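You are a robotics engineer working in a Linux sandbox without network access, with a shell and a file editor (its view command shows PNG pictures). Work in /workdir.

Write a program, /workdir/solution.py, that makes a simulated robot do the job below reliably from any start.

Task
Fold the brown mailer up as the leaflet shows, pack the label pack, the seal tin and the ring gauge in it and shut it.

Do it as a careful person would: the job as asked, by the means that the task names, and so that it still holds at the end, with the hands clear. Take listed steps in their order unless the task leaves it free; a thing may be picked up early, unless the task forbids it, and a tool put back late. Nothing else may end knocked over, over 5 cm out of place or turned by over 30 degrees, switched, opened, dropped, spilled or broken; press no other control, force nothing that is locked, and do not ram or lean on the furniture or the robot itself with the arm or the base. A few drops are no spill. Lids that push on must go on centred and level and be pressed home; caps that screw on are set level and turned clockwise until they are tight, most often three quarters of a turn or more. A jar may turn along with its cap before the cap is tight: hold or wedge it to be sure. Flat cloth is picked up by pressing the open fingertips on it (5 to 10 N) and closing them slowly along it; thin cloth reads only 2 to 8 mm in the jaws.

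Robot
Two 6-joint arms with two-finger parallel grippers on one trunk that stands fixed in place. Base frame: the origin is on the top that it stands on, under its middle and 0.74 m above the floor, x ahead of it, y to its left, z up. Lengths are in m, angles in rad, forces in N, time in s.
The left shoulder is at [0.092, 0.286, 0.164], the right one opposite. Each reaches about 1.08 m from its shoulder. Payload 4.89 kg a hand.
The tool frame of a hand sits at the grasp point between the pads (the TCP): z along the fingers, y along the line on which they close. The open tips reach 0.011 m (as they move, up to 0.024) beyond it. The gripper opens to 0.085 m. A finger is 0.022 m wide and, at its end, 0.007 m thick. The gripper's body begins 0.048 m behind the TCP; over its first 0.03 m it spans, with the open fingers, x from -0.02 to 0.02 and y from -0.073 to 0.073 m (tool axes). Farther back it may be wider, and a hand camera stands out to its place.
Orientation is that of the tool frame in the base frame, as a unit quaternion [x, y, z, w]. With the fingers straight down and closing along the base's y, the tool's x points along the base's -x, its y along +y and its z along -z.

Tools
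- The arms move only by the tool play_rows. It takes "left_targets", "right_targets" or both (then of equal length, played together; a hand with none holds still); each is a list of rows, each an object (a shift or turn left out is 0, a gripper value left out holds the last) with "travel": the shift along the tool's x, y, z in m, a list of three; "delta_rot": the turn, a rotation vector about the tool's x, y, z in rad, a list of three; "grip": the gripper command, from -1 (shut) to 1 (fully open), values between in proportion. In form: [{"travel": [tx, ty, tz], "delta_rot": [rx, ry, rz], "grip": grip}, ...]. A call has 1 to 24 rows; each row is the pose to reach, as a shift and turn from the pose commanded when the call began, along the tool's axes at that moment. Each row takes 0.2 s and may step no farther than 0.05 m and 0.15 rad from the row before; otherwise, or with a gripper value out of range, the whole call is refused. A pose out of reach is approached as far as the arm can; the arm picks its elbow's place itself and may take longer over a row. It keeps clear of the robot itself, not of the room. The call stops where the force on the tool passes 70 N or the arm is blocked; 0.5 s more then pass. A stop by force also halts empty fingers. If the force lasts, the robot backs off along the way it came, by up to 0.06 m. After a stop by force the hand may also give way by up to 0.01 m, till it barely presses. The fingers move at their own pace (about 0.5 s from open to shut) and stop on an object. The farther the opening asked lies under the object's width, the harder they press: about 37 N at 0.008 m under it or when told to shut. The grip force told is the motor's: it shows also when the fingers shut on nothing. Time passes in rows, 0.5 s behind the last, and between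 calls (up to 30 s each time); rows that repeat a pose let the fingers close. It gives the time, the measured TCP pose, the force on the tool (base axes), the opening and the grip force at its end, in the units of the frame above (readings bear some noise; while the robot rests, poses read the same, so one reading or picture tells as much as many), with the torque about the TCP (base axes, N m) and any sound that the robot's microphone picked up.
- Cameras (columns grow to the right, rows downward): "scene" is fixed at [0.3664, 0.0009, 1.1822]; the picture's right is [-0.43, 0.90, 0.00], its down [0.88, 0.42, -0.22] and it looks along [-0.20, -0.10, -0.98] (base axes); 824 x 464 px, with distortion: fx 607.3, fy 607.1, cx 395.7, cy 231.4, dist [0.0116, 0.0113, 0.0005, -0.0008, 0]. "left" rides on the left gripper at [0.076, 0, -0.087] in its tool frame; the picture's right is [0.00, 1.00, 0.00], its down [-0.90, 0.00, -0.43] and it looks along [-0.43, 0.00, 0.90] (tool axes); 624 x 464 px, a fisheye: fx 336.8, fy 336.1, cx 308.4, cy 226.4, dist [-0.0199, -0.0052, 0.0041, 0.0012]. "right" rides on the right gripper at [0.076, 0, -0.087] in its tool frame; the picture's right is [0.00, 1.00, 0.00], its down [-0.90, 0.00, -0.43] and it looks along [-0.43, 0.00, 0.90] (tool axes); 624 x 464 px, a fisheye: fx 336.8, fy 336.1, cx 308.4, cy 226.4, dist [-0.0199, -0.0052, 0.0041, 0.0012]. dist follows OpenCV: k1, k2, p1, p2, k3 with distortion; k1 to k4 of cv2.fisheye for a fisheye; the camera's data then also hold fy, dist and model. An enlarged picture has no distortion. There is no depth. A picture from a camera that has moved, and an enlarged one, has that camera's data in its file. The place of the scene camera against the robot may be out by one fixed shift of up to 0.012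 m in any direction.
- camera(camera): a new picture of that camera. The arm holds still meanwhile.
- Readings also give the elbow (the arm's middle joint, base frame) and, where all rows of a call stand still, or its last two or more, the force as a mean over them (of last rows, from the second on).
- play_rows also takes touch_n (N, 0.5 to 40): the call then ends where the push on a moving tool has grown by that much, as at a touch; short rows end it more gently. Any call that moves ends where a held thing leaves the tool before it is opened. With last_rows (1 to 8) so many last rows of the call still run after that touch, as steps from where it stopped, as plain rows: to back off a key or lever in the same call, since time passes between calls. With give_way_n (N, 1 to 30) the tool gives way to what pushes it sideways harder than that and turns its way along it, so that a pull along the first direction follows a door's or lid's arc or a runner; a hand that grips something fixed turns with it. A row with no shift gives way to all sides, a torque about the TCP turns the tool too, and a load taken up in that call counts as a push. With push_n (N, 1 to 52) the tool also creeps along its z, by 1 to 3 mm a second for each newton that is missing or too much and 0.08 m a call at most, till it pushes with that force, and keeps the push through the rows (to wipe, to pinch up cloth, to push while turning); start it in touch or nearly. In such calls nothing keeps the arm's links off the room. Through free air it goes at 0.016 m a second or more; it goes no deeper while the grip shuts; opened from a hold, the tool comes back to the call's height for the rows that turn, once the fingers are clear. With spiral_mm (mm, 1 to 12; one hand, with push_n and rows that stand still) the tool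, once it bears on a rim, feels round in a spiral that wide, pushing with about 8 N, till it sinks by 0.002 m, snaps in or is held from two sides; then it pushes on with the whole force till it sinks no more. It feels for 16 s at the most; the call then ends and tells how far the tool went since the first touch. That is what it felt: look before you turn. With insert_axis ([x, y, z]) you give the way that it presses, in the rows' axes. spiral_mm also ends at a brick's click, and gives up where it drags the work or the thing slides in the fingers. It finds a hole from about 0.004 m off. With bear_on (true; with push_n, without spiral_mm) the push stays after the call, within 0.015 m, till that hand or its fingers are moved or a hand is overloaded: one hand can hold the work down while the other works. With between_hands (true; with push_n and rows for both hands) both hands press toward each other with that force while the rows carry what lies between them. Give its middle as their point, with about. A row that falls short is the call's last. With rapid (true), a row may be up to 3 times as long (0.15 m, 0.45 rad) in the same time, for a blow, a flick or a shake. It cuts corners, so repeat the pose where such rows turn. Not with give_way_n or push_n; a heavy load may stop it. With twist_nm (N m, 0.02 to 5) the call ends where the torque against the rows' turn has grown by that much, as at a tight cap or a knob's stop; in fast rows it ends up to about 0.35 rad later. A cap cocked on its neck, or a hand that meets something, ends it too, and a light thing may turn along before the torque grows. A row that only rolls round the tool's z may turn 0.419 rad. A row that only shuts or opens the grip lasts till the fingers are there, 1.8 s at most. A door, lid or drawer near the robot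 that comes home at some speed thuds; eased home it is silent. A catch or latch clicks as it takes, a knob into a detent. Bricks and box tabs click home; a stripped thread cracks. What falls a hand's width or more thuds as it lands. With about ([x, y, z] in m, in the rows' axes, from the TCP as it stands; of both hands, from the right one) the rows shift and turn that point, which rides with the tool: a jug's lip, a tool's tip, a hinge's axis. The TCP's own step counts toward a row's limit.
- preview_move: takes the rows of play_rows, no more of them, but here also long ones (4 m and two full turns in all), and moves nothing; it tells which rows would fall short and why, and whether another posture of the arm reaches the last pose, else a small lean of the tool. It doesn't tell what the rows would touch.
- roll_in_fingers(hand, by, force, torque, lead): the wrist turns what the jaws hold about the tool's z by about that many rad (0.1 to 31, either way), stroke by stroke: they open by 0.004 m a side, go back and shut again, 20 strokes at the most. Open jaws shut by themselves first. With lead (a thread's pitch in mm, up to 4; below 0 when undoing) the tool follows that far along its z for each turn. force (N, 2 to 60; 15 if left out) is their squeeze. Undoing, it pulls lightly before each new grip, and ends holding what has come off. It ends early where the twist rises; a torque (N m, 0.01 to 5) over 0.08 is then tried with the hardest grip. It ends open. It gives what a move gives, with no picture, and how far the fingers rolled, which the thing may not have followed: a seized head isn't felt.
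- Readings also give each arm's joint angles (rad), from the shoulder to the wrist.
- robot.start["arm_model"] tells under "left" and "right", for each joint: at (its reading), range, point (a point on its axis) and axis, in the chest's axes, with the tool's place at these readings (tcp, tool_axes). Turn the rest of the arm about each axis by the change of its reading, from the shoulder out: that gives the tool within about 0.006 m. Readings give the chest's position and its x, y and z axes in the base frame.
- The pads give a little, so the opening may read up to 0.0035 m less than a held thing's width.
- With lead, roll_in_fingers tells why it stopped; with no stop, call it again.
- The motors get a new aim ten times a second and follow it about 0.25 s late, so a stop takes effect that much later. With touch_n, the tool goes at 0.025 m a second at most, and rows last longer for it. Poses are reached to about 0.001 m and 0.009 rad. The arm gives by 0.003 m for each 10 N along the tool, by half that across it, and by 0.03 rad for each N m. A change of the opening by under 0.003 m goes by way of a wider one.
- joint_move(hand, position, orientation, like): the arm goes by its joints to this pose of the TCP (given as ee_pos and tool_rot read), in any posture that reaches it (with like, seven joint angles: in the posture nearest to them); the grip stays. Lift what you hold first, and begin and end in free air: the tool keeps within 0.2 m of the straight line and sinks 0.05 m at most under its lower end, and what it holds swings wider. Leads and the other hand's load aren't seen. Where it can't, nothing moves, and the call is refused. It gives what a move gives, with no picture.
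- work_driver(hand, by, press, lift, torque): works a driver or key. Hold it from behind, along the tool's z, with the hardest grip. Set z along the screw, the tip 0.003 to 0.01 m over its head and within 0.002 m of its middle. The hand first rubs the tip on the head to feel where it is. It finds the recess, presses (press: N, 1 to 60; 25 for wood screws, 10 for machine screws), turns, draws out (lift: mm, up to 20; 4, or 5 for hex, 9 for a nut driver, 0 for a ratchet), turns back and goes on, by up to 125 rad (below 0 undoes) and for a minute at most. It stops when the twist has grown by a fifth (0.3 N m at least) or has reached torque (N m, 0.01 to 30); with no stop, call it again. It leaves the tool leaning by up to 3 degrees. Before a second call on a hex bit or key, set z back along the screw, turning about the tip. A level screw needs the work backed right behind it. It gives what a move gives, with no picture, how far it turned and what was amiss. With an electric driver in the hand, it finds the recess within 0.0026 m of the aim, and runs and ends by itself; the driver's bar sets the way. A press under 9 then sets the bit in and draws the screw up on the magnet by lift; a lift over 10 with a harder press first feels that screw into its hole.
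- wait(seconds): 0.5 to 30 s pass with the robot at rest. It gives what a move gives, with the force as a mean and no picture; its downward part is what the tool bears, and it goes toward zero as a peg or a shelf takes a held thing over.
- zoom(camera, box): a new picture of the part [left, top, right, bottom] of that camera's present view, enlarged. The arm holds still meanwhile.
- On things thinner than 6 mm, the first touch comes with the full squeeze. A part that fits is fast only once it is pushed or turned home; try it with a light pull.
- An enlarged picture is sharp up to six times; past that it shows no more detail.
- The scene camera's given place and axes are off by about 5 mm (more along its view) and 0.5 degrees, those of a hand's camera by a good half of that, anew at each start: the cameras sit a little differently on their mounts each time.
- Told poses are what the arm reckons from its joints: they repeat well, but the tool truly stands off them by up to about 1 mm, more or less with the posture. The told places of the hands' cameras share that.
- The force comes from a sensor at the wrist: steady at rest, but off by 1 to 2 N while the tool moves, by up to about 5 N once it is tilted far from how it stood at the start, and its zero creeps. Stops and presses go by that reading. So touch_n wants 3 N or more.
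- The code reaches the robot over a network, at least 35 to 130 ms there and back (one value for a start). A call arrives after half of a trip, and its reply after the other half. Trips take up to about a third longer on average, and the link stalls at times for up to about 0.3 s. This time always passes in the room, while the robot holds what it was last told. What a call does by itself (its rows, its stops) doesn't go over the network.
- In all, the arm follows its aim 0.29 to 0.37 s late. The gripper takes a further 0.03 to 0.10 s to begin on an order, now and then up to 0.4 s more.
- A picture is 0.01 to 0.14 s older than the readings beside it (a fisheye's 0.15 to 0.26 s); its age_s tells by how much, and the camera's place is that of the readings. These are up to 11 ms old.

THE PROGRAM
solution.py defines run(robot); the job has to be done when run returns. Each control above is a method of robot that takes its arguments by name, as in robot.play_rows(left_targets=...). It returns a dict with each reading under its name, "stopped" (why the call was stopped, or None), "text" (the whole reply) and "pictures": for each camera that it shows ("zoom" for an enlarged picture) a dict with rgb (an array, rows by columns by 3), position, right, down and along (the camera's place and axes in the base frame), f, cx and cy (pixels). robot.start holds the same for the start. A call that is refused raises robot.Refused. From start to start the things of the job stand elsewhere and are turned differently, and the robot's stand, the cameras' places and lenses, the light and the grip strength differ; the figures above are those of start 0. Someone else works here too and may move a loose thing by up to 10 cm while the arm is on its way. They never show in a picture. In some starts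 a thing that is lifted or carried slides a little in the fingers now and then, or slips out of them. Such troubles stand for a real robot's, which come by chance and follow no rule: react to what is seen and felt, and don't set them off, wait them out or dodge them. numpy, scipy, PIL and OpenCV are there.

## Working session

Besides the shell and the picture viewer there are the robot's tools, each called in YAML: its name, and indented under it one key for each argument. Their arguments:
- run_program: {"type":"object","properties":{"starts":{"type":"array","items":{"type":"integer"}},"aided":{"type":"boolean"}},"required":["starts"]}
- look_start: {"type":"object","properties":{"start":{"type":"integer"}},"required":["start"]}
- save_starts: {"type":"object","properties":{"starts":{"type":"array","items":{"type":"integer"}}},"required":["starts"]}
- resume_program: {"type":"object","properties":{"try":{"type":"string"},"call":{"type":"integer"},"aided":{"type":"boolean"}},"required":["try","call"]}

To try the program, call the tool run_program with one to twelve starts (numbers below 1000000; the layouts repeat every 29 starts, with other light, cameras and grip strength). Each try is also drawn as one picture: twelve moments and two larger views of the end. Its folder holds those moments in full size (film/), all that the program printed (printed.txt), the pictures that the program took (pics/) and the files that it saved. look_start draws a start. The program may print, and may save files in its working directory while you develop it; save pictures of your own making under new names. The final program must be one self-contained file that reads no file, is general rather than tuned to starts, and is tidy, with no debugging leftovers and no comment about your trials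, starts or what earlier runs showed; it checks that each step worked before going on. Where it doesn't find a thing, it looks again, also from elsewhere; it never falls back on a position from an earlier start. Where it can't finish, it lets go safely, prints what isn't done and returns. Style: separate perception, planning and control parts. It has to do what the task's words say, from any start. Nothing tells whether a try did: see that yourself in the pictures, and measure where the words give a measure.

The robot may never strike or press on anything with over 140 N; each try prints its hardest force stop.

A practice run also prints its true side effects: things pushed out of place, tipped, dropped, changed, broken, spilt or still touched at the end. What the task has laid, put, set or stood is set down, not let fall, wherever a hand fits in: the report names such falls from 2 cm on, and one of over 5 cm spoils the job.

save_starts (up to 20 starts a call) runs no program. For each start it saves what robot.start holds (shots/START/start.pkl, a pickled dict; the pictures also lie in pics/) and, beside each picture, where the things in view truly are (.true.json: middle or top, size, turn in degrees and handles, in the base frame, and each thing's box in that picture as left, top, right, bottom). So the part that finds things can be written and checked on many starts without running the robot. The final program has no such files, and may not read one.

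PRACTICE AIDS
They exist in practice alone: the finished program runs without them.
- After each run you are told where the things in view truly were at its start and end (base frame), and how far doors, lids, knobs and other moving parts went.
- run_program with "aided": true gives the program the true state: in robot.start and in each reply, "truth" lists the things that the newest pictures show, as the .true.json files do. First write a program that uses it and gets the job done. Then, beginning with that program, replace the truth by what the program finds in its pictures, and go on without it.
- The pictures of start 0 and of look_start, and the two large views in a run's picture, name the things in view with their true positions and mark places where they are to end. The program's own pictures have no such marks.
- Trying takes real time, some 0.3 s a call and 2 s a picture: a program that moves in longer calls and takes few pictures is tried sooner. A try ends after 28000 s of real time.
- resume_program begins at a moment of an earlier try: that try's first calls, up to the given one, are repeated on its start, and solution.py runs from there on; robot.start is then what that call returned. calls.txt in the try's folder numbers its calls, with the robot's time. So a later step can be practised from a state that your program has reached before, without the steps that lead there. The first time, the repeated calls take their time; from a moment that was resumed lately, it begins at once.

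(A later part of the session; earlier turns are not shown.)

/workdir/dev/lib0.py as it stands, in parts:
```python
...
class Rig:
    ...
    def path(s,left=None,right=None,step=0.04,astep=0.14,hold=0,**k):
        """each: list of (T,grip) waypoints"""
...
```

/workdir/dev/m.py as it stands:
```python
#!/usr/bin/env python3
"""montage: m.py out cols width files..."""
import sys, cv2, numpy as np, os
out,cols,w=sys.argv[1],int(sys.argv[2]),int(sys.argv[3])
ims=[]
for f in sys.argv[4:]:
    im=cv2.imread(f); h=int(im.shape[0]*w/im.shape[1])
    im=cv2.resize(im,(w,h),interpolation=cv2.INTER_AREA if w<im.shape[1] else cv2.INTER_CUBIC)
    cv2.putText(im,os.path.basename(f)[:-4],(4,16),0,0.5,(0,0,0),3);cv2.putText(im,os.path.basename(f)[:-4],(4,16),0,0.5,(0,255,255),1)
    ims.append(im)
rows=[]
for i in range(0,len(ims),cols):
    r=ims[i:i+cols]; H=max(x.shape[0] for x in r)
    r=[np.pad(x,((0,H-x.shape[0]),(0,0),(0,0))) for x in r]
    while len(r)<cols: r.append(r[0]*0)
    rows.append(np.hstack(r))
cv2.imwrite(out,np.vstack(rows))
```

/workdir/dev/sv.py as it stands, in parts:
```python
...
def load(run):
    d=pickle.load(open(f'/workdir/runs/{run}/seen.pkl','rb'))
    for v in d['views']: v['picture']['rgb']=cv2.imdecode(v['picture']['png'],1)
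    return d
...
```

```bash
cd /workdir; cat src/c_plan.py; cat src/y_dev.py | head -130
```

```text
# ======================================================================================
# Planning
# ======================================================================================

ROOMY = 6.0  # more slack than this is no better
# One pose of a stroke: the tool's rotations to choose from (box frame), the TCP's place and an extra
# cost for each, the opening, the creases' angles then, and the panels that the fingers may touch.
Key = namedtuple('Key', 'rotations places cost opening angles touching')


def segment_gaps(a, b, c, d):
    """Distances between the segments a-b and c-d."""
    def dot(p, q):
        return np.einsum('...i,...i', p, q)
    u, v, w = b - a, d - c, a - c
    uu, uv, vv, uw, vw = dot(u, u), dot(u, v), dot(v, v), dot(u, w), dot(v, w)
    s = np.clip((uv * vw - vv * uw) / np.maximum(uu * vv - uv * uv, 1e-6), 0, 1)
    t = np.clip((uv * s + vw) / np.maximum(vv, 1e-6), 0, 1)
    s = np.clip((uv * t - uw) / np.maximum(uu, 1e-6), 0, 1)
    return np.linalg.norm(w + s[..., None] * u - t[..., None] * v, axis=-1)


def capsule_gap(mine, theirs):
    gaps = segment_gaps(mine[0][:, :, None], mine[1][:, :, None], theirs[0][:, None], theirs[1][:, None])
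    return (gaps - mine[2][:, None] - theirs[2]).min((1, 2))


def robot_slack(world, hand, points, opening, with_other, passing):
    """Room to spare between an arm and the rest of the robot. In passing, an arm needs little room from itself."""
    starts, ends, radii = mine = arm_capsules(points, opening)
    i, j = OWN_PAIRS
    own = segment_gaps(starts[:, i], ends[:, i], starts[:, j], ends[:, j]) - radii[i] - radii[j]
    theirs = arm_capsules(arm_points(OTHER[hand], world.joints[OTHER[hand]]), world.opening[OTHER[hand]])
    theirs[2][1:4] += 15  # the robot keeps farther from an upper arm than from a hand
    if with_other:
        theirs = theirs[0].reshape(1, -1, 3), theirs[1].reshape(1, -1, 3), np.tile(theirs[2], len(theirs[0]))
    else:
        theirs = theirs[0][:1, :1], theirs[1][:1, :1], theirs[2][:1]
    return np.min([(own.min(1) - 44) * (10 if passing else 1), (capsule_gap(mine, MAST) - 10) / 2,
                   (capsule_gap(mine, theirs) - 20) / 2], 0)


def card_gaps(box, angles, centres, within, spared):
    """How far points are from the card, where that is less than within; spared(panel) tells which points to skip."""
    gaps = np.full(centres.shape[:-1], np.inf, np.float32)
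    for name, frame in panel_frames(angles).items():
        back = np.linalg.inv(box @ frame).astype(np.float32)
        off = abs(centres @ back[2, :3] + (back[2, 3] - np.float32(CARD / 2)))
        near = np.nonzero((off < within) & ~spared(name))
        normals, offsets = EDGES[name]
        beside = (normals @ back[:2, :3] @ centres[near].T + (normals @ back[:2, 3] - offsets)[:, None]).max(0)
        gaps[near] = np.minimum(gaps[near], np.hypot(np.maximum(beside, 0), off[near]) - CARD / 2)
    return gaps


def room_slack(world, hand, points, opening, angles, touching):
    """Room to spare between an arm and the card, the table, the leaflet, the arms' feet and the loose things."""
    spheres = world.hand_with_load(hand, opening)
    from_tip = tip_reach(opening) - spheres[:, 2]
    axes = np.stack([points['x'], points['y'], points['z']], 1)
    links = [points['wrist2'], (points['wrist2'] + points['wrist3']) / 2, (points['wrist1'] + points['wrist2']) / 2]
    links += [points['wrist1'] - back * points['fore'] for back in range(0, 390, 55)]
    inner = [points['shoulder'] + rise * points['upper'] for rise in range(0, 430, 70)]
    inner += [points['shoulder'] + aside * points['side'] for aside in (-15, 50)]
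    centres = np.concatenate([spheres[:, :3] @ axes + points['tcp'][:, None], np.stack(links + inner, 1)], 1)
    centres = centres.astype(np.float32)
    from_tip = np.append(from_tip, [300] * len(links + inner))
    reach = np.append(spheres[:, 3], [48] * len(links) + [55] * len(inner)) + np.clip(0.1 * from_tip - 4, -2, 8)
    fingers = from_tip < (75 if 'deep' in touching else 40)
    over_table = (centres[..., 0] < world.table_edge + 15 + reach) & ~(fingers & ('table' in touching))
    from_foot = np.hypot(centres[..., 0] - SHOULDER[0], abs(centres[..., 1]) - SHOULDER[1]) - FOOT_ROOM
    from_foot[:, -len(inner):] = np.inf
    gaps = np.minimum(np.where(over_table, centres[..., 2], np.inf), world.from_leaflet(centres))
    gaps = np.minimum(gaps, np.maximum(from_foot, centres[..., 2] - SHOULDER[2]))
    for name, thing in world.things.items():
        length, width = SIZES[name]
        off = (centres[..., :2] - thing[:2, 3]) @ thing[:2, :2]
        beside = (np.linalg.norm(off, axis=-1) - width / 2 if length == width
                  else (abs(off) - (length / 2, width / 2)).max(-1))
        gap = np.hypot(np.maximum(beside, 0), np.maximum(centres[..., 2] - thing[2, 3] - THING_HEIGHT, 0))
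        gaps = np.minimum(gaps, np.where(fingers & (name in touching), np.inf, gap))
    if world.box is not None:
        gaps = np.minimum(gaps, card_gaps(world.box, angles, centres, (reach + 27).astype(np.float32),
                                          lambda panel: fingers & (panel in touching)))
    return np.minimum((gaps - reach).min(1), 25)


def card_slack(world):
    """Room to spare between the card and the robot's stand or the leaflet. Flat card slides under both."""
    rim = on_panels(placed_panels(world.box, world.angles), RIM_PANEL, RIM_PLACE)
    flat = {name: rim[RIM_PANEL == number, 2].max() < 12 for number, name in enumerate(PANELS)}
    gaps = card_gaps(world.box, world.angles, KEEP_OUT[:, :3], KEEP_OUT[:, 3] + 27, flat.get)
    return min((gaps - KEEP_OUT[:, 3]).min(), (world.from_leaflet(rim) + 60 * (rim[:, 2] < 12)).min())


def slack(world, hand, joints, opening, angles=None, touching=(), with_other=True, passing=False):
    """Room to spare for rows of joint angles; below 0 is too near."""
    if len(joints) > 500:
        return np.concatenate([slack(world, hand, part, opening, angles, touching, with_other, passing)
                               for part in np.array_split(joints, 1 + len(joints) // 400)])
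    points = arm_points(hand, joints)
    room = robot_slack(world, hand, points, opening, with_other, passing)
    free = room > 0
    if free.any():
        points = {name: value[free] for name, value in points.items()}
        room[free] = np.minimum(room[free], room_slack(world, hand, points, opening, angles or world.angles, touching))
    return room


def leaning(leans, rolls):
    """Rotations of a downward tool: its wrist leans towards each (X, Y), its x axis points at each roll."""
    rotations = [turn((-y, x, 0), 1) @ turn(UP, roll) for x, y in leans for roll in rolls]
    return np.array(rotations) @ np.diag([1.0, -1, -1])


LEANS = [(x, y) for x in range(-70, 71, 10) for y in range(-70, 71, 10) if np.hypot(x, y) < 73]
ANY_WAY = leaning(LEANS, range(0, 360, 15))


def lean_cost(rotations, lean, weight):
    """Grows as the tool's axis strays from the given lean; weight is the cost at about 30 degrees."""
    return weight * 7.5 * (1 - rotations[:, :, 2] @ leaning([lean], [0])[0][:, 2])


def tip_places(rotations, point, normal, gap=0.0):
    """TCP places at which the shut fingertips stand by gap off a surface, their middle over point."""
    depth = -np.einsum('i,nij,kj->nk', normal, rotations, SHUT_TIP - (0, 0, 24)).min(1)
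    return point + (depth + gap)[:, None] * normal - 24 * rotations[:, :, 2]


def plan_stroke(world, hand, keys, with_other=True, sway=()):
    """The cheapest smooth chain of poses through the keys: its cost and the poses in the base frame.
    There must be room also if the back wall, and the lid with it, sways to these angles."""
    best, last, layers = np.zeros(1), world.joints[hand][None], []
    for number, key in enumerate(keys):
        poses = world.box @ pose(key.rotations, key.places)
        joints, room = joints_for(hand, poses)
        chosen = np.flatnonzero((room > 0.04) & (key.cost < 30))
        total, came_from = key.cost + 100 * np.clip(0.25 - room, 0, None) ** 2, np.zeros(len(poses), int)
        for part in np.array_split(chosen, 1 + len(chosen) // 200):
            moves = (joints[part] ** 2).sum(1)[:, None] + (last ** 2).sum(1) - 2 * joints[part] @ last.T
            if layers:
                alike = poses[part, :3, :3].reshape(-1, 9) @ layers[-1][0][:, :3, :3].reshape(-1, 9).T
                steps = best + 25 * moves + 1e6 * ((moves > 1.5) | (alike < 1 + 2 * np.cos(np.radians(19))))
            else:
                steps = best + 0.3 * moves
            total[part] += steps.min(1)
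            came_from[part] = steps.argmin(1)
        chosen = chosen[total[chosen] < 1e5]
        spare = np.full(len(chosen), np.inf)
        for swayed in [{}] + [{'back wall': angle} for angle in sway]:
            if len(chosen):
                spare = np.minimum(spare, slack(world, hand, joints[chosen], key.opening,
                                                {**world.angles, **key.angles, **swayed}, key.touching, with_other))
                chosen, spare = chosen[spare > 0], spare[spare > 0]
        if not len(chosen):
            raise Blocked(f'the {hand} hand has no room at pose {number + 1} of {len(keys)}')
        best, last = total[chosen] + 0.3 * np.clip(ROOMY - spare, 0, None) ** 2, joints[chosen]
        layers.append((poses[chosen], came_from[chosen]))
    index, chain = best.argmin(), []
    for poses, came_from in reversed(layers):
        chain.insert(0, poses[index])
        index = came_from[index]
    return best.min(), chain


def plan_fixed(hand, key, panel, scenes, with_other=True):
    """The best of a key's poses for a hand that stays with a panel through the scenes (worlds).
    Returns its cost and its pose in each scene."""
    on_panel = np.linalg.inv(panel_frames(scenes[0].angles)[panel]) @ pose(key.rotations, key.places)
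    chosen, cost, last = np.argsort(key.cost), np.array(key.cost, float), None
    for scene in scenes:
        joints, room = joints_for(hand, scene.frame(panel) @ on_panel[chosen])
        moves = ((joints - (scene.joints[hand] if last is None else last)) ** 2).sum(1)
        cost[chosen] += 100 * np.clip(0.25 - room, 0, None) ** 2 + (0.3 * moves if last is None else 0)
        usable = np.flatnonzero((room > 0.04) & ((moves < 4) | (last is None)))[:2000]
        spare = slack(scene, hand, joints[usable], key.opening, None, key.touching, with_other)
        cost[chosen[usable]] += 0.3 * np.clip(ROOMY - spare, 0, None) ** 2
        chosen, last = chosen[usable[spare > 0]], joints[usable[spare > 0]]
        if not len(chosen):
            raise Blocked(f'the {hand} hand has no room at the {panel}')
    best = chosen[cost[chosen].argmin()]
    return cost[best], [scene.frame(panel) @ on_panel[best] for scene in scenes]


def pose_costs(world, hand, poses, opening, touching=(), with_other=True):
    """For each pose, a cost that grows as room gets scarce; infinite where there is none."""
    joints, room = joints_for(hand, poses)
    spare = np.full(len(joints), -1.0)
    if (room > 0.04).any():
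        spare[room > 0.04] = slack(world, hand, joints[room > 0.04], opening, None, touching, with_other)
    cost = 100 * np.clip(0.25 - room, 0, None) ** 2 + 0.3 * np.clip(ROOMY - spare, 0, None) ** 2
    return np.where(spare > 0, cost, np.inf)


def cheapest_route(costs, is_free, what):
    """The cheapest legs from stop 0 to stop 1. A leg is tested only once it lies on the cheapest route."""
    tested = set()
    for _ in range(400):
        before, route = dijkstra(costs, indices=0, return_predecessors=True)[1], [1]
        while route[0] > 0:
            route.insert(0, before[route[0]])
        if route[0] < 0:
            break
        legs = list(zip(route, route[1:]))
        if tested.issuperset(legs):
            return legs
        for i, j in legs:
            if (i, j) not in tested and not is_free(i, j):
                costs[i, j] = costs[j, i] = 0
        tested.update(legs)
    raise Blocked(f'{what} finds no way')


def plan_travel(world, hand, goal, opening):
    """A way through free air from where the arm is to a pose: legs of (poses, slack along them)."""
    start = tool_poses(hand, world.joints[hand])[0]
    random = np.random.default_rng(0)
    stops = [start, goal]
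    for end in (start, goal):
        stops += [shifted(end, UP * rise - end[:3, 2] * back)
                  for rise in (0, 25, 70, 150, 260) for back in (0, 25, 70, 150) if rise or back]
        stops += [shifted(end, random.normal(0, spread, 3) + UP * spread / 2) for spread in (18, 30, 70) * 25]
    for share in random.random(80):
        stop = between(start, goal, share)
        stops.append(pose(turn(random.normal(0, 1, 3), 15) @ stop[:3, :3],
                          stop[:3, 3] + random.normal((80, 0, 140), 90)))
    joints, room = joints_for(hand, np.array(stops))
    joints[0] = world.joints[hand]
    spare = slack(world, hand, joints, opening, passing=True)
    usable = np.flatnonzero(((room > 0.04) & (spare > 3)) | (np.arange(len(stops)) < 2))
    joints, spare, places = joints[usable], spare[usable], np.array(stops)[usable, :3, 3]
    lengths = (np.linalg.norm(places[:, None] - places, axis=-1)
               + 120 * np.linalg.norm(joints[:, None] - joints, axis=-1))
    costs, legs = lengths + 60, {}

    def is_free(i, j):
        shares = np.linspace(0, 1, int(lengths[i, j] / 6) + 2)
        along = joints[i] + shares[:, None] * (joints[j] - joints[i])
        room = slack(world, hand, along, opening, passing=True)
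        # Keep well clear, except close to an end that is itself tight.
        wanted = np.minimum(min(spare[i], 8) - 0.7 + 0.06 * lengths[i, j] * shares,
                            min(spare[j], 8) - 0.7 + 0.06 * lengths[i, j] * (1 - shares))
        legs[i, j] = tool_poses(hand, along), room
        if (room >= np.minimum(wanted, 8)).all():
            return True
        # Legs that pass the same spot are likely to fail too.
        spot = legs[i, j][0][room.argmin(), :3, 3]
        costs[:] += (costs > 0) * 120 * np.exp(-(segment_gaps(places[:, None], places, spot, spot) / 35) ** 2)
        return False
    return [legs[leg] for leg in cheapest_route(costs, is_free, f'the {hand} hand')]

# ---- dev layer ----
import pickle, base64, time
np.set_printoptions(precision=1, suppress=True, linewidth=200)
LAYOUTS = {0: (198, -28, 347), 1: (286, 8, 397), 2: (193, 69, 397), 3: (247, 50, 346), 4: (317, 65, 397), 5: (254, 73, 399), 6: (318, -11, 397), 7: (269, -115, 446), 8: (172, 20, 396), 9: (288, -131, 395), 10: (171, -48, 347), 11: (299, 96, 397), 12: (260, -38, 397), 13: (287, -54, 397), 14: (146, 78, 700), 15: (229, 24, 348), 16: (331, -148, 446), 17: (215, 23, 397), 18: (241, 39, 397), 19: (160, 14, 397), 20: (70, -179, 247), 21: (278, -13, 397), 22: (194, -115, 348), 23: (194, 63, 444), 24: (171, 260, 347), 25: (251, -17, 397), 26: (212, -58, 448), 27: (238, -62, 347), 28: (214, -100, 397)}
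TRUTH, SEEN_AT, RECORDS, VIEWS = {}, {}, [], []
MODE = 'own'
class Spy:
    def __init__(s, robot): s.r = robot; s.n = 0; s.seen = []; s.start = s.see(robot.start); s.Refused = robot.Refused
    def see(s, r):
        t = r.get('truth')
        if t:
            s.seen = []; was = TRUTH.get('brown mailer')
            for th in (t['things'] if isinstance(t, dict) else t): TRUTH[th['name']] = th; SEEN_AT[th['name']] = s.n; s.seen.append(th['name'])
            if was and STEP[0].startswith('packing'):
                d = 1000 * (np.array(TRUTH['brown mailer']['centre']) - was['centre'])
                if abs(d).max() > 3: print('  BOX MOVED', s.n, d)
        return r
    def __getattr__(s, name):
        def call(**k):
            s.n += 1; r = s.see(getattr(s.r, name)(**k))
            x = [l for l in r['text'].split('\n') if not l.startswith(('left_', 'right_', 'time', 'chest', 'taken', 'left joints allow', 'right joints allow', 'pictures', 'stops so far'))]
            if any(x) and not globals().get('FAKE') and name not in ('zoom', 'camera'): print('  #', s.n, name, ' | '.join(x)[:200])
            return r
        return call
def short(n): return ''.join(w[0] for w in n.split()) if n != 'lid' else 'lid'
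def true_angles(): return {n: TRUTH['brown mailer ' + n]['now'] for n in PANELS if 'brown mailer ' + n in TRUTH and 'now' in TRUTH['brown mailer ' + n]}
def true_box():
    m = TRUTH['brown mailer']; c = np.array(m['centre']) * 1000; yaw = m['yaw']
    frames = panel_frames(true_angles()); a, b = [], []
    for n in ('left outer wall', 'right outer wall', 'front wall', 'back wall'):
        t = TRUTH.get('brown mailer ' + n)
        if t and SEEN_AT['brown mailer ' + n] == SEEN_AT['brown mailer']: a.append(PANELS[n].out[:2] * PANELS[n].hinge); b.append(np.array(t['pivot'][:2]) * 1000 - c[:2])
    if a and not m['tilt']:
        z = sum(complex(*q) * complex(*p).conjugate() for p, q in zip(a, b)); fine = np.degrees(np.angle(z))
        yaw += np.clip((fine - yaw + 180) % 360 - 180, -0.5, 0.5)
    return flat_pose(c[0], c[1], yaw)
def true_thing(n): return pose(turn(UP, TRUTH[n]['yaw']), np.array(TRUTH[n]['centre']) * 1000 - (0, 0, 8))
def belief(w): return copy.deepcopy({k: getattr(w, k) for k in ('box', 'angles', 'locked', 'table_edge', 'walled', 'table_ends', 'things', 'loads', 'joints', 'opening')})
class TruthEyes:
    def __init__(s, robot, arms, world): s.robot, s.arms, s.world = robot, arms, world
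    def shoot(s, hand):
        if not globals().get('FAKE'): s.arms.wait(0.5)
        s.arms.note(s.robot.camera(camera=hand)); return dict(hand=hand)
    def find_table_edge(s, views):
        c = np.array(TRUTH['brown mailer']['centre'][:2]) * 1000
        e = min(LAYOUTS.values(), key=lambda l: np.hypot(*(c - l[:2])))[2]
        s.world.table_edge, s.world.walled = (440, True) if e > 600 else (e, False)
        if e < 300: s.world.table_ends = -800, 550
    def find_mailer(s, views): s.world.box = true_box(); return True
    def calibrate(s, views): s.world.box = true_box(); return True
    def find_things(s, views, names):
        for n in names:
            if n in TRUTH and not (globals().get('FAKE') and n in s.__dict__.setdefault('had', set())): s.world.things[n] = true_thing(n)
            s.__dict__.setdefault('had', set()).add(n)
    def sees_shut(s, view): return True
    def locate(s, view, name):
        if not globals().get('FAKE'): s.world.things[name] = true_thing(name)
        return True
    def track(s, views, creases):
        if not globals().get('FAKE'): s.world.box = true_box(); s.world.angles.update(true_angles())
        elif 'ear' in STEP[0] or 'front wall' in STEP[0] and s.world.angles['back wall'] > 50: s.world.angles.update({'back wall': 71, 'front wall': 81})
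        return True
def recorded(cls):
    class Recorded(cls):
        def shoot(s, hand):
            view = cls.shoot(s, hand)
            if not globals().get('FAKE'):
                p = dict(s.arms.reading['pictures'][hand]); p['png'] = cv2.imencode('.png', p.pop('rgb'))[1]
                (view.__dict__ if hasattr(view, '__dict__') else view)['id'] = len(VIEWS); VIEWS.append((None, dict(hand=hand, picture=p, call=s.robot.n, time=s.arms.reading['time'], tool=s.arms.pose(hand), belief=belief(s.world), truth=copy.deepcopy(TRUTH), seen_at=dict(SEEN_AT), box=true_box() if 'brown mailer' in TRUTH else None)))
            return view
        def fit_box(s, *a):
            s.share = cls.fit_box(s, *a); return s.share
    def wrap(name):
        def call(s, views, *more):
            ids = [getattr(v, 'id', -1) for v in (views if isinstance(views, list) else [views])]
            before = belief(s.world); t = time.process_time(); result = getattr(cls, name)(s, views, *more)
            RECORDS.append(dict(name=name, views=ids, args=more, before=before, after=belief(s.world), result=result, step=STEP[0]))
            if cls is not TruthEyes and 'brown mailer' in TRUTH: report(s, s.world, name, more, result, time.process_time() - t)
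            return result
        return call
    for name in ('find_table_edge', 'find_mailer', 'calibrate', 'find_things', 'locate', 'track', 'sees_shut'): setattr(Recorded, name, wrap(name))
    return Recorded
def report(eyes, w, name, args, result, cpu):
    out = []
    if name in ('find_mailer', 'calibrate', 'track') and w.box is not None:
        d = np.linalg.inv(true_box()) @ w.box; out += [d[:2, 3], round(yaw_of(d), 1), '%.2f' % getattr(eyes, 'share', 0)]
        for n in (args[0] if args else ()): out.append('%s %.0f/%.0f' % (short(n), w.angles[n], true_angles().get(n, np.nan)))
    if name == 'sees_shut': out += [result]
    if name == 'find_table_edge': out += [round(w.table_edge), w.walled, w.table_ends]
    for n in (args[0] if name == 'find_things' else args if name == 'locate' else ()):
        if n in w.things and n in TRUTH and result is not False: d = np.linalg.inv(true_thing(n)) @ w.things[n]; out += [short(n), d[:3, 3], round((yaw_of(d) + 90) % 180 - 90) if n == 'label pack' else '']
        else: out += [short(n), 'not found']
    print('  see', name, *out, *(['cpu %.0f' % cpu] if cpu > 3 else []))
LAST = {}
def log(job, tag, *more):
    a = job.arms; B = job.world.box
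    if isinstance(job, Rehearsal): return
    if globals().get('FAKE'): return tag in ('station', 'route') and print(tag, *more)
    ch = {short(n): round(v) for n, v in true_angles().items() if abs(v - LAST.get(n, 0)) > 1.5}
    LAST.update({n: v for n, v in true_angles().items() if short(n) in ch})
    F = [np.round(B[:3, :3].T @ a.force(h)).astype(int).tolist() for h in HANDS]; box = ()
    if 'brown mailer' in TRUTH:
        m = TRUTH['brown mailer']; off = apply(np.linalg.inv(B), np.array(m['centre']) * 1000)
        if np.abs(off - (0, 0, 2)).max() > 1.6 or m['tilt'] or abs(m['yaw'] - yaw_of(B)) > 1: box = 'box', np.round(off).astype(int), round(m['yaw'] - yaw_of(B)), m['tilt']
    print(f"{a.robot.n} {a.reading['time']:.0f}s {tag}", *[round(m, 1) if isinstance(m, float) else m for m in more], 'F', *[str(f).replace(' ', '') for f in F], ' '.join(f'{k}={v}' for k, v in ch.items()), *box)
Job.log = log
STEP, STATES, BRIEF = [''], [], []
def job_state(job):
    a = job.arms
    return copy.deepcopy(dict(world=belief(job.world), aim=a.aim, asked=a.asked, call=a.robot.n, truth=TRUTH, seen_at=SEEN_AT, job={k: tuple(v) if isinstance(v, Hold) else v for k, v in job.__dict__.items() if k not in ('world', 'arms', 'eyes', 'look', 'let_go')},
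                              eyes={k: v for k, v in job.eyes.__dict__.items() if k not in ('world', 'arms', 'robot')}))
def restore(job, s):
    job.world.__dict__.update(s['world']); job.arms.aim, job.arms.asked, job.arms.robot.n = s['aim'], s['asked'], s['call']
    job.__dict__.update(s['job']); job.holding = job.holding and Hold(*job.holding); job.eyes.__dict__.update(s['eyes'])
    for k, v in s['truth'].items(): TRUTH.setdefault(k, v); SEEN_AT.setdefault(k, -1)
    if globals().get('FAKE'):
        for h in HANDS: job.arms.robot.r.put(h, s['aim'][h]); job.arms.robot.r.state[h + '_grip_width'] = s['asked'][h] / 1000
_achieve, _survey = Job.achieve, Job.survey
def survey(job):
    if not globals().get('STATE'): return _survey(job)
    restore(job, pickle.loads(base64.b64decode(STATE))[-1]); job.arms.note(job.arms.robot.start if not globals().get('FAKE') else job.arms.robot.r.state)
_lock = Job.lock_side
Job.lock_side = lambda job, hand: None if f'{job.world.side(hand)} outer wall' in job.world.locked else _lock(job, hand)
def achieve(job, what, is_done, step, hands, creases=(), **kw):
    if globals().get('STOP') and what.startswith(STOP): raise SystemExit
    STATES.append(job_state(job)); STEP[0] = what; tries = []
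    print('==', len(STATES) - 1, what, job.arms.robot.n)
    try: _achieve(job, what, is_done, lambda h: (tries.append(h), step(h)), hands, creases, **kw)
    finally:
```

```bash
cd /workdir; cat src/d_control.py; cat src/z_run.py; sed -n 130,205p src/y_dev.py
```

```text
# ======================================================================================
# Control
# ======================================================================================

ROW_TIME = 0.2


class Arms:
    """Moves the hands along poses in the base frame and keeps the world's arms up to date."""

    def __init__(self, robot, world):
        self.robot, self.world, self.reading, self.clicks = robot, world, {}, 0
        self.note(robot.start)
        self.aim = {hand: self.pose(hand) for hand in HANDS}
        self.asked = dict(world.opening)

    def note(self, reply):
        self.reading = {**{k: v for k, v in self.reading.items() if 'mean' not in k}, **reply}
        self.clicks += reply.get('text', '').count('click')
        for hand in HANDS:
            self.world.joints[hand] = np.delete(self.reading[f'{hand}_joint angles'], 2)
            self.world.opening[hand] = np.clip(1000 * self.reading[f'{hand}_grip_width'], 0, MAX_OPENING)
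        return reply

    def pose(self, hand):
        return pose(Rotation.from_quat(self.reading[f'{hand}_tool_rot']).as_matrix(),
                    1000 * np.array(self.reading[f'{hand}_ee_pos']))

    def force(self, hand):
        return np.array(self.reading.get(f'{hand}_mean force', self.reading[f'{hand}_ft_force']))

    def wait(self, seconds):
        self.note(self.robot.wait(seconds=seconds))

    def settle(self, hand):
        """Make the robot's commanded pose the known one; only in free air."""
        here = self.pose(hand)
        self.note(self.robot.joint_move(hand=hand, position=(here[:3, 3] / 1000).tolist(),
                                        orientation=Rotation.from_matrix(here[:3, :3]).as_quat().tolist(),
                                        like=list(self.reading[f'{hand}_joint angles'])))
        self.aim[hand] = here

    def play(self, hand, rows):
        """Play rows of (pose, opening). A force stop or a row that falls short is a failure; card that
        slides off the fingers ends a call too, and then the rest is played (grips are checked elsewhere)."""
        while rows:
            batch, back = rows[:24], np.linalg.inv(self.aim[hand])
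            targets = [{'travel': ((back @ frame)[:3, 3] / 1000).tolist(),
                        'delta_rot': Rotation.from_matrix((back @ frame)[:3, :3]).as_rotvec().tolist(),
                        'grip': float(np.clip(2 * opening / MAX_OPENING - 1, -1, 1))} for frame, opening in batch]
            reply = self.note(self.robot.play_rows(**{f'{hand}_targets': targets}))
            self.aim[hand], self.asked[hand] = batch[-1]
            stopped, other = reply['stopped'], OTHER[hand]
            if stopped:
                kept, self.aim = self.aim[other], {each: self.pose(each) for each in HANDS}
                row = re.search(r'row (\d+)', stopped)
                if 'held thing' not in stopped:
                    raise Failed(f'the {hand} hand was stopped: {stopped}')
                if hand in self.world.loads:
                    raise Slipped(f'a thing slipped out of the {hand} hand')
                if apart(kept, self.aim[other])[0] > 1:
                    self.move(other, [kept], 10)
                done = int(row[1]) if row else len(batch)
                rows = self.rows((self.aim[hand], batch[done - 1][1]), [batch[done - 1]], 60) + rows[done:]
            elif 'short' in reply['text'] or apart(self.pose(hand), self.aim[hand])[0] > 25:
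                self.aim[hand] = self.pose(hand)
                raise Blocked(f'the {hand} arm fell short of its way')
            else:
                rows = rows[24:]

    def rows(self, start, stops, speed):
        """Rows that lead from start through the stops, all (pose, opening), at a speed in mm/s."""
        rows = []
        for (a, opening_a), (b, opening_b) in zip([start] + stops, stops):
            distance, angle = apart(a, b)
            count = int(np.ceil(max(distance / speed / ROW_TIME, angle / min(0.14, 0.003 * speed), 1e-3)))
            rows += [(between(a, b, k / count), opening_a + (opening_b - opening_a) * k / count)
                     for k in range(1, count + 1)]
        return rows

    def move(self, hand, stops, speed=60, stay=0):
        """Go through poses or (pose, opening) pairs in straight lines, then stay for some rows."""
        pairs = []
        for stop in stops:
            pairs.append(stop if isinstance(stop, tuple) else (stop, pairs[-1][1] if pairs else self.asked[hand]))
        self.play(hand, self.rows((self.aim[hand], self.asked[hand]), pairs, speed) + pairs[-1:] * stay)

    def nudge(self, hand, by, speed=60, stay=0):
        self.move(hand, [shifted(self.aim[hand], by)], speed, stay)

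    def grip(self, hand, opening):
        self.play(hand, [(self.aim[hand], opening)] * 2)

    def travel(self, hand, goal, opening=None):
        """Go through free air to a pose, slowly where there is little room. The fingers shut before, or open after."""
        now = self.world.opening[hand]
        opening = self.asked[hand] if opening is None else opening
        width = min(opening, self.asked[hand])
        if width < self.asked[hand] and slack(self.world, hand, self.world.joints[hand][None], now)[0] < 20:
            self.grip(hand, width)
            if self.world.opening[hand] > width + 2:
                self.grip(hand, now)
                raise Failed(f'the {hand} fingers are not clear')
        rows, last = [], self.aim[hand]
        for poses, spare in plan_travel(self.world, hand, goal, now if hand in self.world.loads else width):
            for k in range(1, len(poses)):
                distance, angle = apart(last, poses[min(k + 1, len(poses) - 1)])
                share = np.clip(spare[max(0, k - 4):k + 12].min() / 22, 0.3, 1)
                if k == len(poses) - 1 or distance > 44 * share or angle > 0.135 * share ** 0.5:
                    rows += self.rows((last, width), [(poses[k], width)], 240)
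                    last = poses[k]
            rows.append(rows[-1])
        self.play(hand, rows + [(goal, opening)] * (1 + 2 * (opening > width)))

    def press(self, hand, direction, newtons, unloaded, most=14):
        """Creep along a direction until the hand pushes with this force; returns the way gone, or None."""
        gone = 0.0
        while True:
            missing = newtons + (self.force(hand) - unloaded) @ direction
            if missing < 0.15 * newtons:
                return gone
            if gone >= most:
                return None
            step = float(np.clip(missing / 2.8, 0.8, 5))
            self.nudge(hand, direction * step, speed=10, stay=2)
            gone += step

    def push(self, hand, direction, newtons, unloaded, most=14):
        gone = self.press(hand, direction, newtons, unloaded, most)
        if gone is None:
            raise Failed(f'the {hand} hand feels nothing where the card should be')
        return gone


class ImaginedArms(Arms):
    """Arms that move only in an imagined world, and feel there what they expect."""

    def __init__(self, arms, world):
        self.world, self.aim, self.asked, self.clicks = world, dict(arms.aim), dict(arms.asked), 0

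    def pose(self, hand):
        return self.aim[hand]

    def force(self, hand):
        return np.zeros(3)

    def wait(self, seconds):
        pass

    def play(self, hand, rows):
        self.aim[hand], self.asked[hand] = rows[-1]
        self.world.joints[hand], self.world.opening[hand] = joints_for(hand, self.aim[hand])[0][0], self.asked[hand]

    def press(self, *_):
        return 0.0


def run(robot):
    job = Job(robot)
    steps = [('find the mailer and the things', job.survey), ('fold the mailer up', job.raise_walls)]
    steps += [(f'pack the {name}', lambda name=name, layer=layer: job.pack(name, layer))
              for layer, name in enumerate(SIZES)]
    steps += [('shut the mailer', job.close)]
    while steps:
        try:
            steps[0][1]()
        except (Failed, robot.Refused) as trouble:
            print(f'Giving up: {trouble}. Not done: ' + '; '.join(what for what, _ in steps))
            job.back_off()
            with contextlib.suppress(Failed):
                job.let_go()
            return
        steps.pop(0)
    print('The mailer is folded, packed and shut.')
    finally:
        job.log('after')
        if len(tries) != 1: BRIEF.append(f'{len(STATES) - 1}:{short(what)}x{len(tries)}')
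        save()
def save():
    try:
        a, b = pickle.dumps(STATES), dict(views=[v for _, v in VIEWS], records=RECORDS)
        if not globals().get('FAKE'): open('states.pkl', 'wb').write(a); pickle.dump(b, open('seen.pkl', 'wb'))
        else: pickle.dumps(b)
    except Exception as e: print('SAVE', repr(e))
Job.survey, Job.achieve = survey, achieve
_run = run
def run(robot):
    global Eyes
    Eyes = recorded(TruthEyes if MODE == 'truth' or globals().get('FAKE') else Eyes); spy = Spy(robot)
    try: _run(spy)
    except SystemExit: pass
    finally:
        save()
        if not globals().get('FAKE') and not globals().get('STATE'): print(' ' * 1900); import resource; print('MB', resource.getrusage(resource.RUSAGE_SELF).ru_maxrss // 1024, 'cpu', round(time.process_time()))
        print('BRIEF', *BRIEF, 'last', len(STATES) - 1, STEP[0])
def why(world, hand, joints, opening, angles, touching, with_other=True):
    p = arm_points(hand, joints); starts, ends, radii = mine = arm_capsules(p); i, j = OWN_PAIRS
    own = (segment_gaps(starts[:, i], ends[:, i], starts[:, j], ends[:, j]) - radii[i] - radii[j]).min(1)
    theirs = arm_capsules(arm_points(OTHER[hand], world.joints[OTHER[hand]]))
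    c = {'own': own - 44, 'mast': (capsule_gap(mine, MAST) - 10) / 2}
    if with_other: c['other'] = (capsule_gap(mine, theirs) - 20) / 2
    global panel_frames
    keep, things, edge = panel_frames, world.things, world.table_edge
    frames = keep(angles)
    try:
        panel_frames = lambda a: {}; world.things = {}; c['table'] = room_slack(world, hand, p, opening, angles, touching); world.table_edge = -1e9
        for n, t in things.items(): world.things = {n: t}; c[n] = room_slack(world, hand, p, opening, angles, touching)
        world.things = {}
        for n in frames: panel_frames = lambda a: {n: frames[n]}; c[short(n)] = room_slack(world, hand, p, opening, angles, touching)
    finally: panel_frames, world.things, world.table_edge = keep, things, edge
    return c
def tell(world, T):
    R = world.box[:3, :3].T @ T[:3, :3]; z = -R[:, 2]; t = np.degrees(np.arccos(z[2])); d = z[:2] / max(1e-6, np.hypot(*z[:2])) * t
    x = turn((-d[1], d[0], 0), -1) @ R[:, 0]
    return '(%d,%d|%d)' % (round(d[0]), round(d[1]), round(np.degrees(np.arctan2(x[1], x[0]))))
_plan_stroke = plan_stroke
def plan_stroke(world, hand, keys, with_other=True, sway=()):
    try: c, poses = _plan_stroke(world, hand, keys, with_other, sway)
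    except Failed as e:
        if globals().get('WHY'):
            key = keys[int(str(e).split('pose ')[1].split()[0]) - 1]; T = world.box @ pose(key.rotations, key.places); q, room = joints_for(hand, T); ok = (room > 0.04) & (key.cost < 50)
            print('  why', e, key.angles, 'reachable', ok.sum())
            if ok.any():
                c = why(world, hand, q[ok], key.opening, {**world.angles, **key.angles}, key.touching, with_other); m = np.min(list(c.values()), 0)
                for i in np.argsort(-m)[:3]: print('    ', tell(world, T[ok][i]), {k: round(float(v[i]), 1) for k, v in c.items() if v[i] < 3})
        raise
    if globals().get('WHY'): print('  plan', hand, round(c, 1), ' '.join(k for k, _ in itertools.groupby(tell(world, T) for T in poses)))
    return c, poses
_plan_travel = plan_travel
def plan_travel(world, hand, goal, opening):
    try: return _plan_travel(world, hand, goal, opening)
    except Failed:
        if globals().get('WHY'):
          for n, q in (('from', world.joints[hand][None]), ('to', joints_for(hand, goal)[0])):
            print('  travel', n, np.round(np.degrees(q[0])), apply(np.linalg.inv(world.box) @ tool_poses(hand, q)[0], (0, 0, 24)), {k: round(float(v[0]), 1) for k, v in why(world, hand, q, opening, world.angles, ()).items() if v[0] < 8})
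        raise
_plan_fixed = plan_fixed
def plan_fixed(hand, key, panel, scenes, with_other=True):
    try: c, poses = _plan_fixed(hand, key, panel, scenes, with_other)
    except Failed as e:
        if globals().get('WHY'):
            on = np.linalg.inv(panel_frames(scenes[0].angles)[panel]) @ pose(key.rotations, key.places)
            for n, sc in enumerate(scenes):
                T = sc.frame(panel) @ on; q, room = joints_for(hand, T); ok = (room > 0.04) & (key.cost < 50)
                if not ok.any(): print('  scene', n, 'unreachable'); continue
                w = why(sc.imagine(joints={OTHER[hand]: np.atleast_2d(sc.joints[OTHER[hand]])[-1]}), hand, q[ok], key.opening, sc.angles, key.touching, with_other); m = np.min(list(w.values()), 0); i = m.argmax()
                print('  scene', n, (m > 0).sum(), tell(sc, T[ok][i]), {k: round(float(v[i]), 1) for k, v in w.items() if v[i] < 3})
        raise
    if globals().get('WHY'): print('  fixed', hand, panel, round(c, 1), tell(scenes[0], poses[0]), np.round(apply(np.linalg.inv(scenes[0].box) @ poses[0], (0, 0, 24))))
    return c, poses
```

```bash
cd /workdir; sed -n 1,20p src/c2_keys.py >/dev/null; grep -n "^def \|^class " src/c2_keys.py src/b_perception.py; ls runs/053_start72 runs/053_start72/film; sed -n '38,43p;142,150p;186,193p' runs/053_start72/calls.txt | cut -c1-260
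```

```text
src/c2_keys.py:8:def push_key(world, crease, angle, spot, gap=0.0):
src/c2_keys.py:22:def lift_keys(world, crease, edge, outward, folds):
src/c2_keys.py:43:def edge_key(world, crease, angle, edge, gap=0.0, overlap=16):
src/c2_keys.py:54:def roll_keys(world, side):
src/c2_keys.py:84:def shut_keys(world, sign):
src/c2_keys.py:112:def plan_hold(hand, spot, lean, scenes, with_other=False):
src/c2_keys.py:122:def plan_rim_hold(world, hand):
src/c2_keys.py:132:def plan_pinch(hand, panel, scenes, spots, with_other=True):
src/c2_keys.py:144:def plan_drag(world, hand, goal):
src/c2_keys.py:159:def grasp_pose(name, lean, flip, along):
src/c2_keys.py:167:def above(at, rise):
src/c2_keys.py:172:def pick_opening(name):
src/c2_keys.py:176:def plan_carry(world, hand, name, targets):
src/c2_keys.py:202:def plan_shove(world, hand, name):
src/c2_keys.py:222:def swung_aside(hand):
src/c2_keys.py:227:def plan_view(world, hand, target, heading, height, distance, roll=0):
src/c2_keys.py:249:def flat_distance(world, places, points):
src/c2_keys.py:258:def in_the_way(world, places):
src/c2_keys.py:264:def cleared(world, places):
src/c2_keys.py:271:def is_steady(world):
src/c2_keys.py:277:def plan_places(world):
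src/c2_keys.py:287:def roomy_places(world, step, yaws):
src/c2_keys.py:296:def plan_route(world, goal):
src/c2_keys.py:322:def spot_room(world, name, spots, places):
src/c2_keys.py:334:def free_spots(world, name, places):
src/b_perception.py:13:def soft(value):
src/b_perception.py:18:def grid(*axes):
src/b_perception.py:22:class View:
src/b_perception.py:95:def blank_rim():
src/b_perception.py:113:def placed_panels(box, angles):
src/b_perception.py:117:def on_panels(frames, panel, place):
src/b_perception.py:121:def card_depth(frames, eye, points):
src/b_perception.py:133:def visible_edges(view, frames, panels=PANELS):
src/b_perception.py:153:def match_edges(view, edges, reach):
src/b_perception.py:164:def robust_step(misses, weights, state, spread, scale):
src/b_perception.py:180:def join_probes(*groups):
src/b_perception.py:187:def probe_scores(view, probes, frames):
src/b_perception.py:197:def frames_around(frame, reach, step, turn_reach=0, turn_step=1):
src/b_perception.py:204:def box_probes(view, box, angles, margin):
src/b_perception.py:215:def thing_rim(name, inset, height=THING_HEIGHT):
src/b_perception.py:226:def thing_probes(name, eye, margin):
src/b_perception.py:241:class Eyes:
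runs/053_start72:
calls.txt
film
film.png
pics
printed.txt
seen.pkl
solution.py
states.pkl

runs/053_start72/film:
00_0s.png
01_20s.png
02_45s.png
03_71s.png
04_99s.png
05_119s.png
06_152s.png
07_183s.png
08_234s.png
09_276s.png
10_344s.png
11_382s.png
38 71.8 s play_rows
39 73.8 s play_rows
40 75.2 s play_rows
41 76.5 s play_rows
42 77.7 s play_rows
43 79.5 s play_rows
142 259.2 s play_rows
143 260.8 s play_rows
144 263.2 s play_rows
145 264.6 s play_rows
146 265.7 s play_rows
147 267.1 s play_rows
148 268.1 s play_rows
149 274.1 s play_rows
150 276.1 s play_rows
186 335.4 s play_rows
187 339.9 s play_rows
188 344.5 s wait
189 347.2 s play_rows
190 348.8 s play_rows
191 350.5 s play_rows
192 352.3 s play_rows
193 353.7 s play_rows
```

```bash
cd /workdir; cat > /tmp/q.py <<'E'
import pickle,numpy as np,sys
sys.path.insert(0,'/workdir')
np.set_printoptions(precision=0,suppress=True,linewidth=200)
for r in ('053_start72','053_start101'):
    d=pickle.load(open(f'/workdir/runs/{r}/seen.pkl','rb')); last=None
    for v in d['views']:
        t=v['truth'].get('leaflet')
        if t:
            c=np.array(t['centre'])*1000
            if last is None or abs(c-last).max()>0.9: print(r,v['call'],round(v['time']),c,t['yaw'],'seen at',v['seen_at']['leaflet']); last=c
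E
python3 /tmp/q.py; sed -n 105,158p src/c2_keys.py; sed -n 220,342p src/c2_keys.py; python3 dev/m.py view/a.png 2 800 runs/053_start72/film/03_71s.png runs/053_start72/film/06_152s.png runs/053_start72/film/09_276s.png runs/053_start72/film/10_344s.png
```

```text
053_start72 7 9 [544. -27. 133.] -92.0 seen at 7
053_start72 60 108 [564. -31. 133.] -94.0 seen at 60
053_start72 130 240 [567. -32. 133.] -94.0 seen at 130
053_start72 153 279 [578. -32. 133.] -96.0 seen at 153
053_start101 7 9 [544. -27. 133.] -92.0 seen at 7
053_start101 47 86 [559. -31. 133.] -94.0 seen at 47
053_start101 136 246 [565. -32. 133.] -95.0 seen at 136
                (50, 124, 38, 36), (57, 123, 38, 35), (64, 118, 38, 32), (68, 114, 38, 30))]
            + [key(lid, tuck, 36, lean=lean, opening=opening) for lid, tuck, lean, opening in (
                (69, 101, -17, 50), (72, 98, -3, 66), (80, 93, 0, 70), (87, 90, 0, 70), (93, 90, 0, 70))])


# ---- holding, carrying, looking ----

def plan_hold(hand, spot, lean, scenes, with_other=False):
    """The shut fingertips on a part of the blank that lies flat."""
    if apply(scenes[0].box, (*spot, 0))[0] > scenes[0].table_edge - 2:
        raise Blocked('there is no table under the hold')
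    flat = [name for name, frame in panel_frames(scenes[0].angles).items() if frame[2, 2] > 0.99]
    places = tip_places(ANY_WAY, np.array([*spot, CARD]), UP)
    cost = lean_cost(ANY_WAY, lean, 3) + 30 * np.clip(0.8 + ANY_WAY[:, 2, 2], 0, None)
    return plan_fixed(hand, Key(ANY_WAY, places, cost, 0, {}, (*flat, 'table')), 'floor', scenes, with_other)[1][0]


def plan_rim_hold(world, hand):
    """The shut fingertips on the top of a side wall, just outside the lid's way."""
    sign = world.sign(hand)
    rotations = leaning([(sign * x, y) for x in (5, 10, 15, 20) for y in range(-20, 21, 10)], (0, 180))
    places = (sign * 99.0, -5, 70.5) - 24 * rotations[:, :, 2]
    key = Key(rotations, places, lean_cost(rotations, (sign * 12, 0), 2), 0, {},
              family(f'{world.side(hand)} outer wall'))
    return plan_fixed(hand, key, 'floor', [world.imagine(angles={'lid': lid}) for lid in (0, 25, 52)])[1][0]


def plan_pinch(hand, panel, scenes, spots, with_other=True):
    """The fingers either side of the front wall or the tuck flap, from its free edge: a pose for each scene."""
    sign, frame = scenes[-1].sign(hand), panel_frames(scenes[0].angles)[panel]
    depth, crease = (-88, 'front wall') if panel == 'front wall' else (262, 'back wall')
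    upright = leaning([(x, 0) for x in range(-40, 41, 10)], (0, 180))
    rotations = np.tile(frame[:3, :3] @ folded(crease, -90)[:3, :3] @ upright, (len(spots), 1, 1))
    tips = np.repeat(apply(frame, [(sign * x, depth, CARD / 2) for x in spots]), len(upright), 0)
    cost = np.tile(lean_cost(upright, (0, 0), 1), len(spots))
    key = Key(rotations, tips - 24 * rotations[:, :, 2], cost, 20, {}, (panel,))
    return plan_fixed(hand, key, panel, scenes, with_other)[1]


def plan_drag(world, hand, goal):
    """The open fingertips on the flat blank's floor, going about twice as far as it should: two poses.
    They are drawn across the line on which they close, since along it they give and may wedge."""
    rotations, way = leaning([(0, 0)], range(0, 360, 10)), apply(np.linalg.inv(world.box), goal[:3, 3])
    rotations = rotations[abs(rotations[:, :, 1] @ way) <= 0.2 * np.linalg.norm(way)]
    key = Key(rotations, (0, 0, CARD + tip_reach(MAX_OPENING)), np.zeros(len(rotations)), MAX_OPENING, {},
              (*PANELS, 'table'))
    scenes = [world.imagine(between(world.box, goal, share)) for share in (-0.4, 1.4)]
    return plan_fixed(hand, key, 'floor', scenes, False)[1]


Carry = namedtuple('Carry', 'cost hand pick place grasp')
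Shove = namedtuple('Shove', 'cost hand poses')




def swung_aside(hand):
    """Poses in which an idle arm points in various directions, high over the table."""
    return tool_poses(hand, np.radians([(pan, 8, 78, 86, 90, 0) for pan in (0, -25, -50, -75, -100, 20)]))


def plan_view(world, hand, target, heading, height, distance, roll=0):
    """A pose whose camera looks at a point from about this heading (base frame), angle of height and distance.
    The point lies above the fingers in the picture; roll 0 has the picture upright."""
    views, costs = [], []
    for turned, raised, rolled in itertools.product(range(-30, 31, 10), range(-10, 21, 5), range(-180, 180, 15)):
        level = turn(UP, heading + turned) @ np.array([[0.0, 0, -1], [1, 0, 0], [0, -1, 0]])
        axes = level @ turn((1, 0, 0), -(height + raised)) @ turn(UP, rolled)
        views.append(pose(axes @ turn((1, 0, 0), -6), target - distance * axes[:, 2]))
        off = (rolled - roll + 180) % 360 - 180
        costs.append((turned / 15) ** 2 + (raised / 8) ** 2 + (off / 40) ** 2)
    poses = np.array(views) @ np.linalg.inv(CAMERA_MOUNT)
    swing = ((joints_for(hand, poses)[0] - world.joints[hand]) ** 2).sum(1)
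    costs = np.array(costs) + 0.1 * swing + 8 * (1 + poses[:, 2, 2])
    best = np.argsort(costs)[:900]
    costs = costs[best] + 3 * pose_costs(world, hand, poses[best], MAX_OPENING, with_other=False)
    if not np.isfinite(costs).any():
        raise Failed(f'the {hand} camera has no room')
    return poses[best[costs.argmin()]]


# ---- where to work ----

def flat_distance(world, places, points):
    """How near the spread blank comes to points on the table as it slides through some places."""
    boxes = [between(a, b, share) for a, b in zip(places, places[1:]) for share in np.linspace(0, 1, 12)]
    local = np.array([apply(np.linalg.inv(box), points)[:, :2] for box in boxes])
    raised = family('lid') if world.angles['back wall'] > 20 else ()
    return np.min([(local @ normals.T - offsets).max(-1)
                   for name, (normals, offsets) in EDGES.items() if name not in raised], (0, 1))


def in_the_way(world, places):
    """The things that the blank would meet if it slid through these places."""
    return [name for name, at in world.things.items() if not world.is_packed(name)
            and flat_distance(world, places, apply(at, thing_spheres(name)[:, :3])).min() < 22]


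def cleared(world, places):
    """A copy of the world without the things that are in the blank's way."""
    other, gone = world.imagine(), in_the_way(world, places)
    other.things = {name: at for name, at in world.things.items() if name not in gone}
    return other


def is_steady(world):
    """Whether the mailer stays on the table by itself."""
    rim = on_panels(placed_panels(world.box, world.angles), RIM_PANEL, RIM_PLACE)
    return max(rim[:, 0].mean(), world.box[0, 3]) < world.table_edge - 17


def plan_places(world):
    """The mailer's home, about midway between the arms and on the table by a good margin, and before it,
    if the table reaches that far, a place far enough ahead for the lid to clear the mast as it is raised."""
    if world.walled or world.table_edge < 335:
        return [flat_pose(world.table_edge - (197 if world.walled else 25), 0, 90)]
    x = min(np.clip(world.table_edge - 55, 325, 370), world.table_edge - 25)
    options = [[flat_pose(max(x, 353), y, 90), flat_pose(x, y, 90)] for y in (0, -20, 20, -40, 40)]
    return min(options[:5 if x > 335 else 3], key=lambda places: len(in_the_way(world, [world.box, *places])))


def roomy_places(world, step, yaws):
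    """Places on a grid where the mailer, as it is now, lies steady and clear of the robot, the nearest first."""
    xs = np.arange(min(world.table_edge - 25, 370), 110, -step)
    places = [flat_pose(*place) for place in grid(xs, np.arange(-240, 241, step), yaws)]
    for place in sorted(places, key=lambda place: way_length(world.box, place)):
        if is_steady(world.imagine(place)) and card_slack(world.imagine(place)) > 10:
            yield place


def plan_route(world, goal):
    """The places through which the mailer is slid to a goal; round the things, if there is such a way."""
    stops = [world.box, goal, *roomy_places(world, 40, range(0, 360, 30))]
    spots, yaws = np.array([stop[:2, 3] for stop in stops]), np.radians([yaw_of(stop) for stop in stops])
    turns = np.arccos(np.cos(yaws[:, None] - yaws))
    costs = (np.linalg.norm(spots[:, None] - spots, axis=-1) + 130 * turns + 150) * (turns < 1.7)

    def is_free(i, j, past_things):
        scenes = cleared(world, [stops[i], stops[j]]).imagine(stops[i]).sliding(stops[j])
        if past_things and len(scenes[0].things) < len(world.things):
            return False
        rooms = [card_slack(scene) for scene in scenes]
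        if min(rooms) < min(rooms[0] - 1, rooms[-1] - 1, 8):
            return False
        for hand in HANDS:
            with contextlib.suppress(Blocked):
                return bool(plan_pinch(hand, 'front wall', scenes, (30, 45), False))
        return False
    for past_things in (True, False):
        with contextlib.suppress(Blocked):
            if not (past_things and in_the_way(world, [goal, goal])):
                legs = cheapest_route(costs.copy(), lambda i, j: is_free(i, j, past_things), 'the mailer')
                return [stops[j] for _, j in legs]
    raise Blocked('the mailer cannot be slid to its place')


def spot_room(world, name, spots, places):
    """Room to spare for a thing at spots on the table: from the blank's way, the robot, the edges and the others."""
    radius = np.hypot(*SIZES[name]) / 2
    rooms = [flat_distance(world, places, spots) - radius - 12, world.table_edge - spots[:, 0] - radius - 10,
             spots[:, 1] - world.table_ends[0] - radius - 10, world.table_ends[1] - spots[:, 1] - radius - 10,
             np.linalg.norm(spots[:, :2], axis=1) - 130, spots[:, 0] + 5]
    rooms += [np.linalg.norm((spots - SHOULDER * MIRROR[hand])[:, :2], axis=1) - 190 for hand in HANDS]
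    rooms += [np.linalg.norm(spots - at[:3, 3], axis=1) - radius - SIZES[other][0] / 2 - 20
              for other, at in world.things.items() if other != name]
    return np.min(rooms, 0)


def free_spots(world, name, places):
    """Frames for a thing on the table, near it and with room around."""
    spots = grid(np.arange(0, 460, 10), np.arange(-680, 681, 10), [0.0])
    room = spot_room(world, name, spots, places)
    spots, room = spots[room > 0], room[room > 0]
    if not len(spots):
        raise Failed(f'there is no free place for the {name}')
    best = np.argsort(np.linalg.norm(spots - world.things[name][:3, 3], axis=1) - 8 * np.minimum(room, 20))[:24:4]
    return np.array([pose(turn(UP, yaw), spot) for spot in spots[best] for yaw in range(0, 360, 30)])
```

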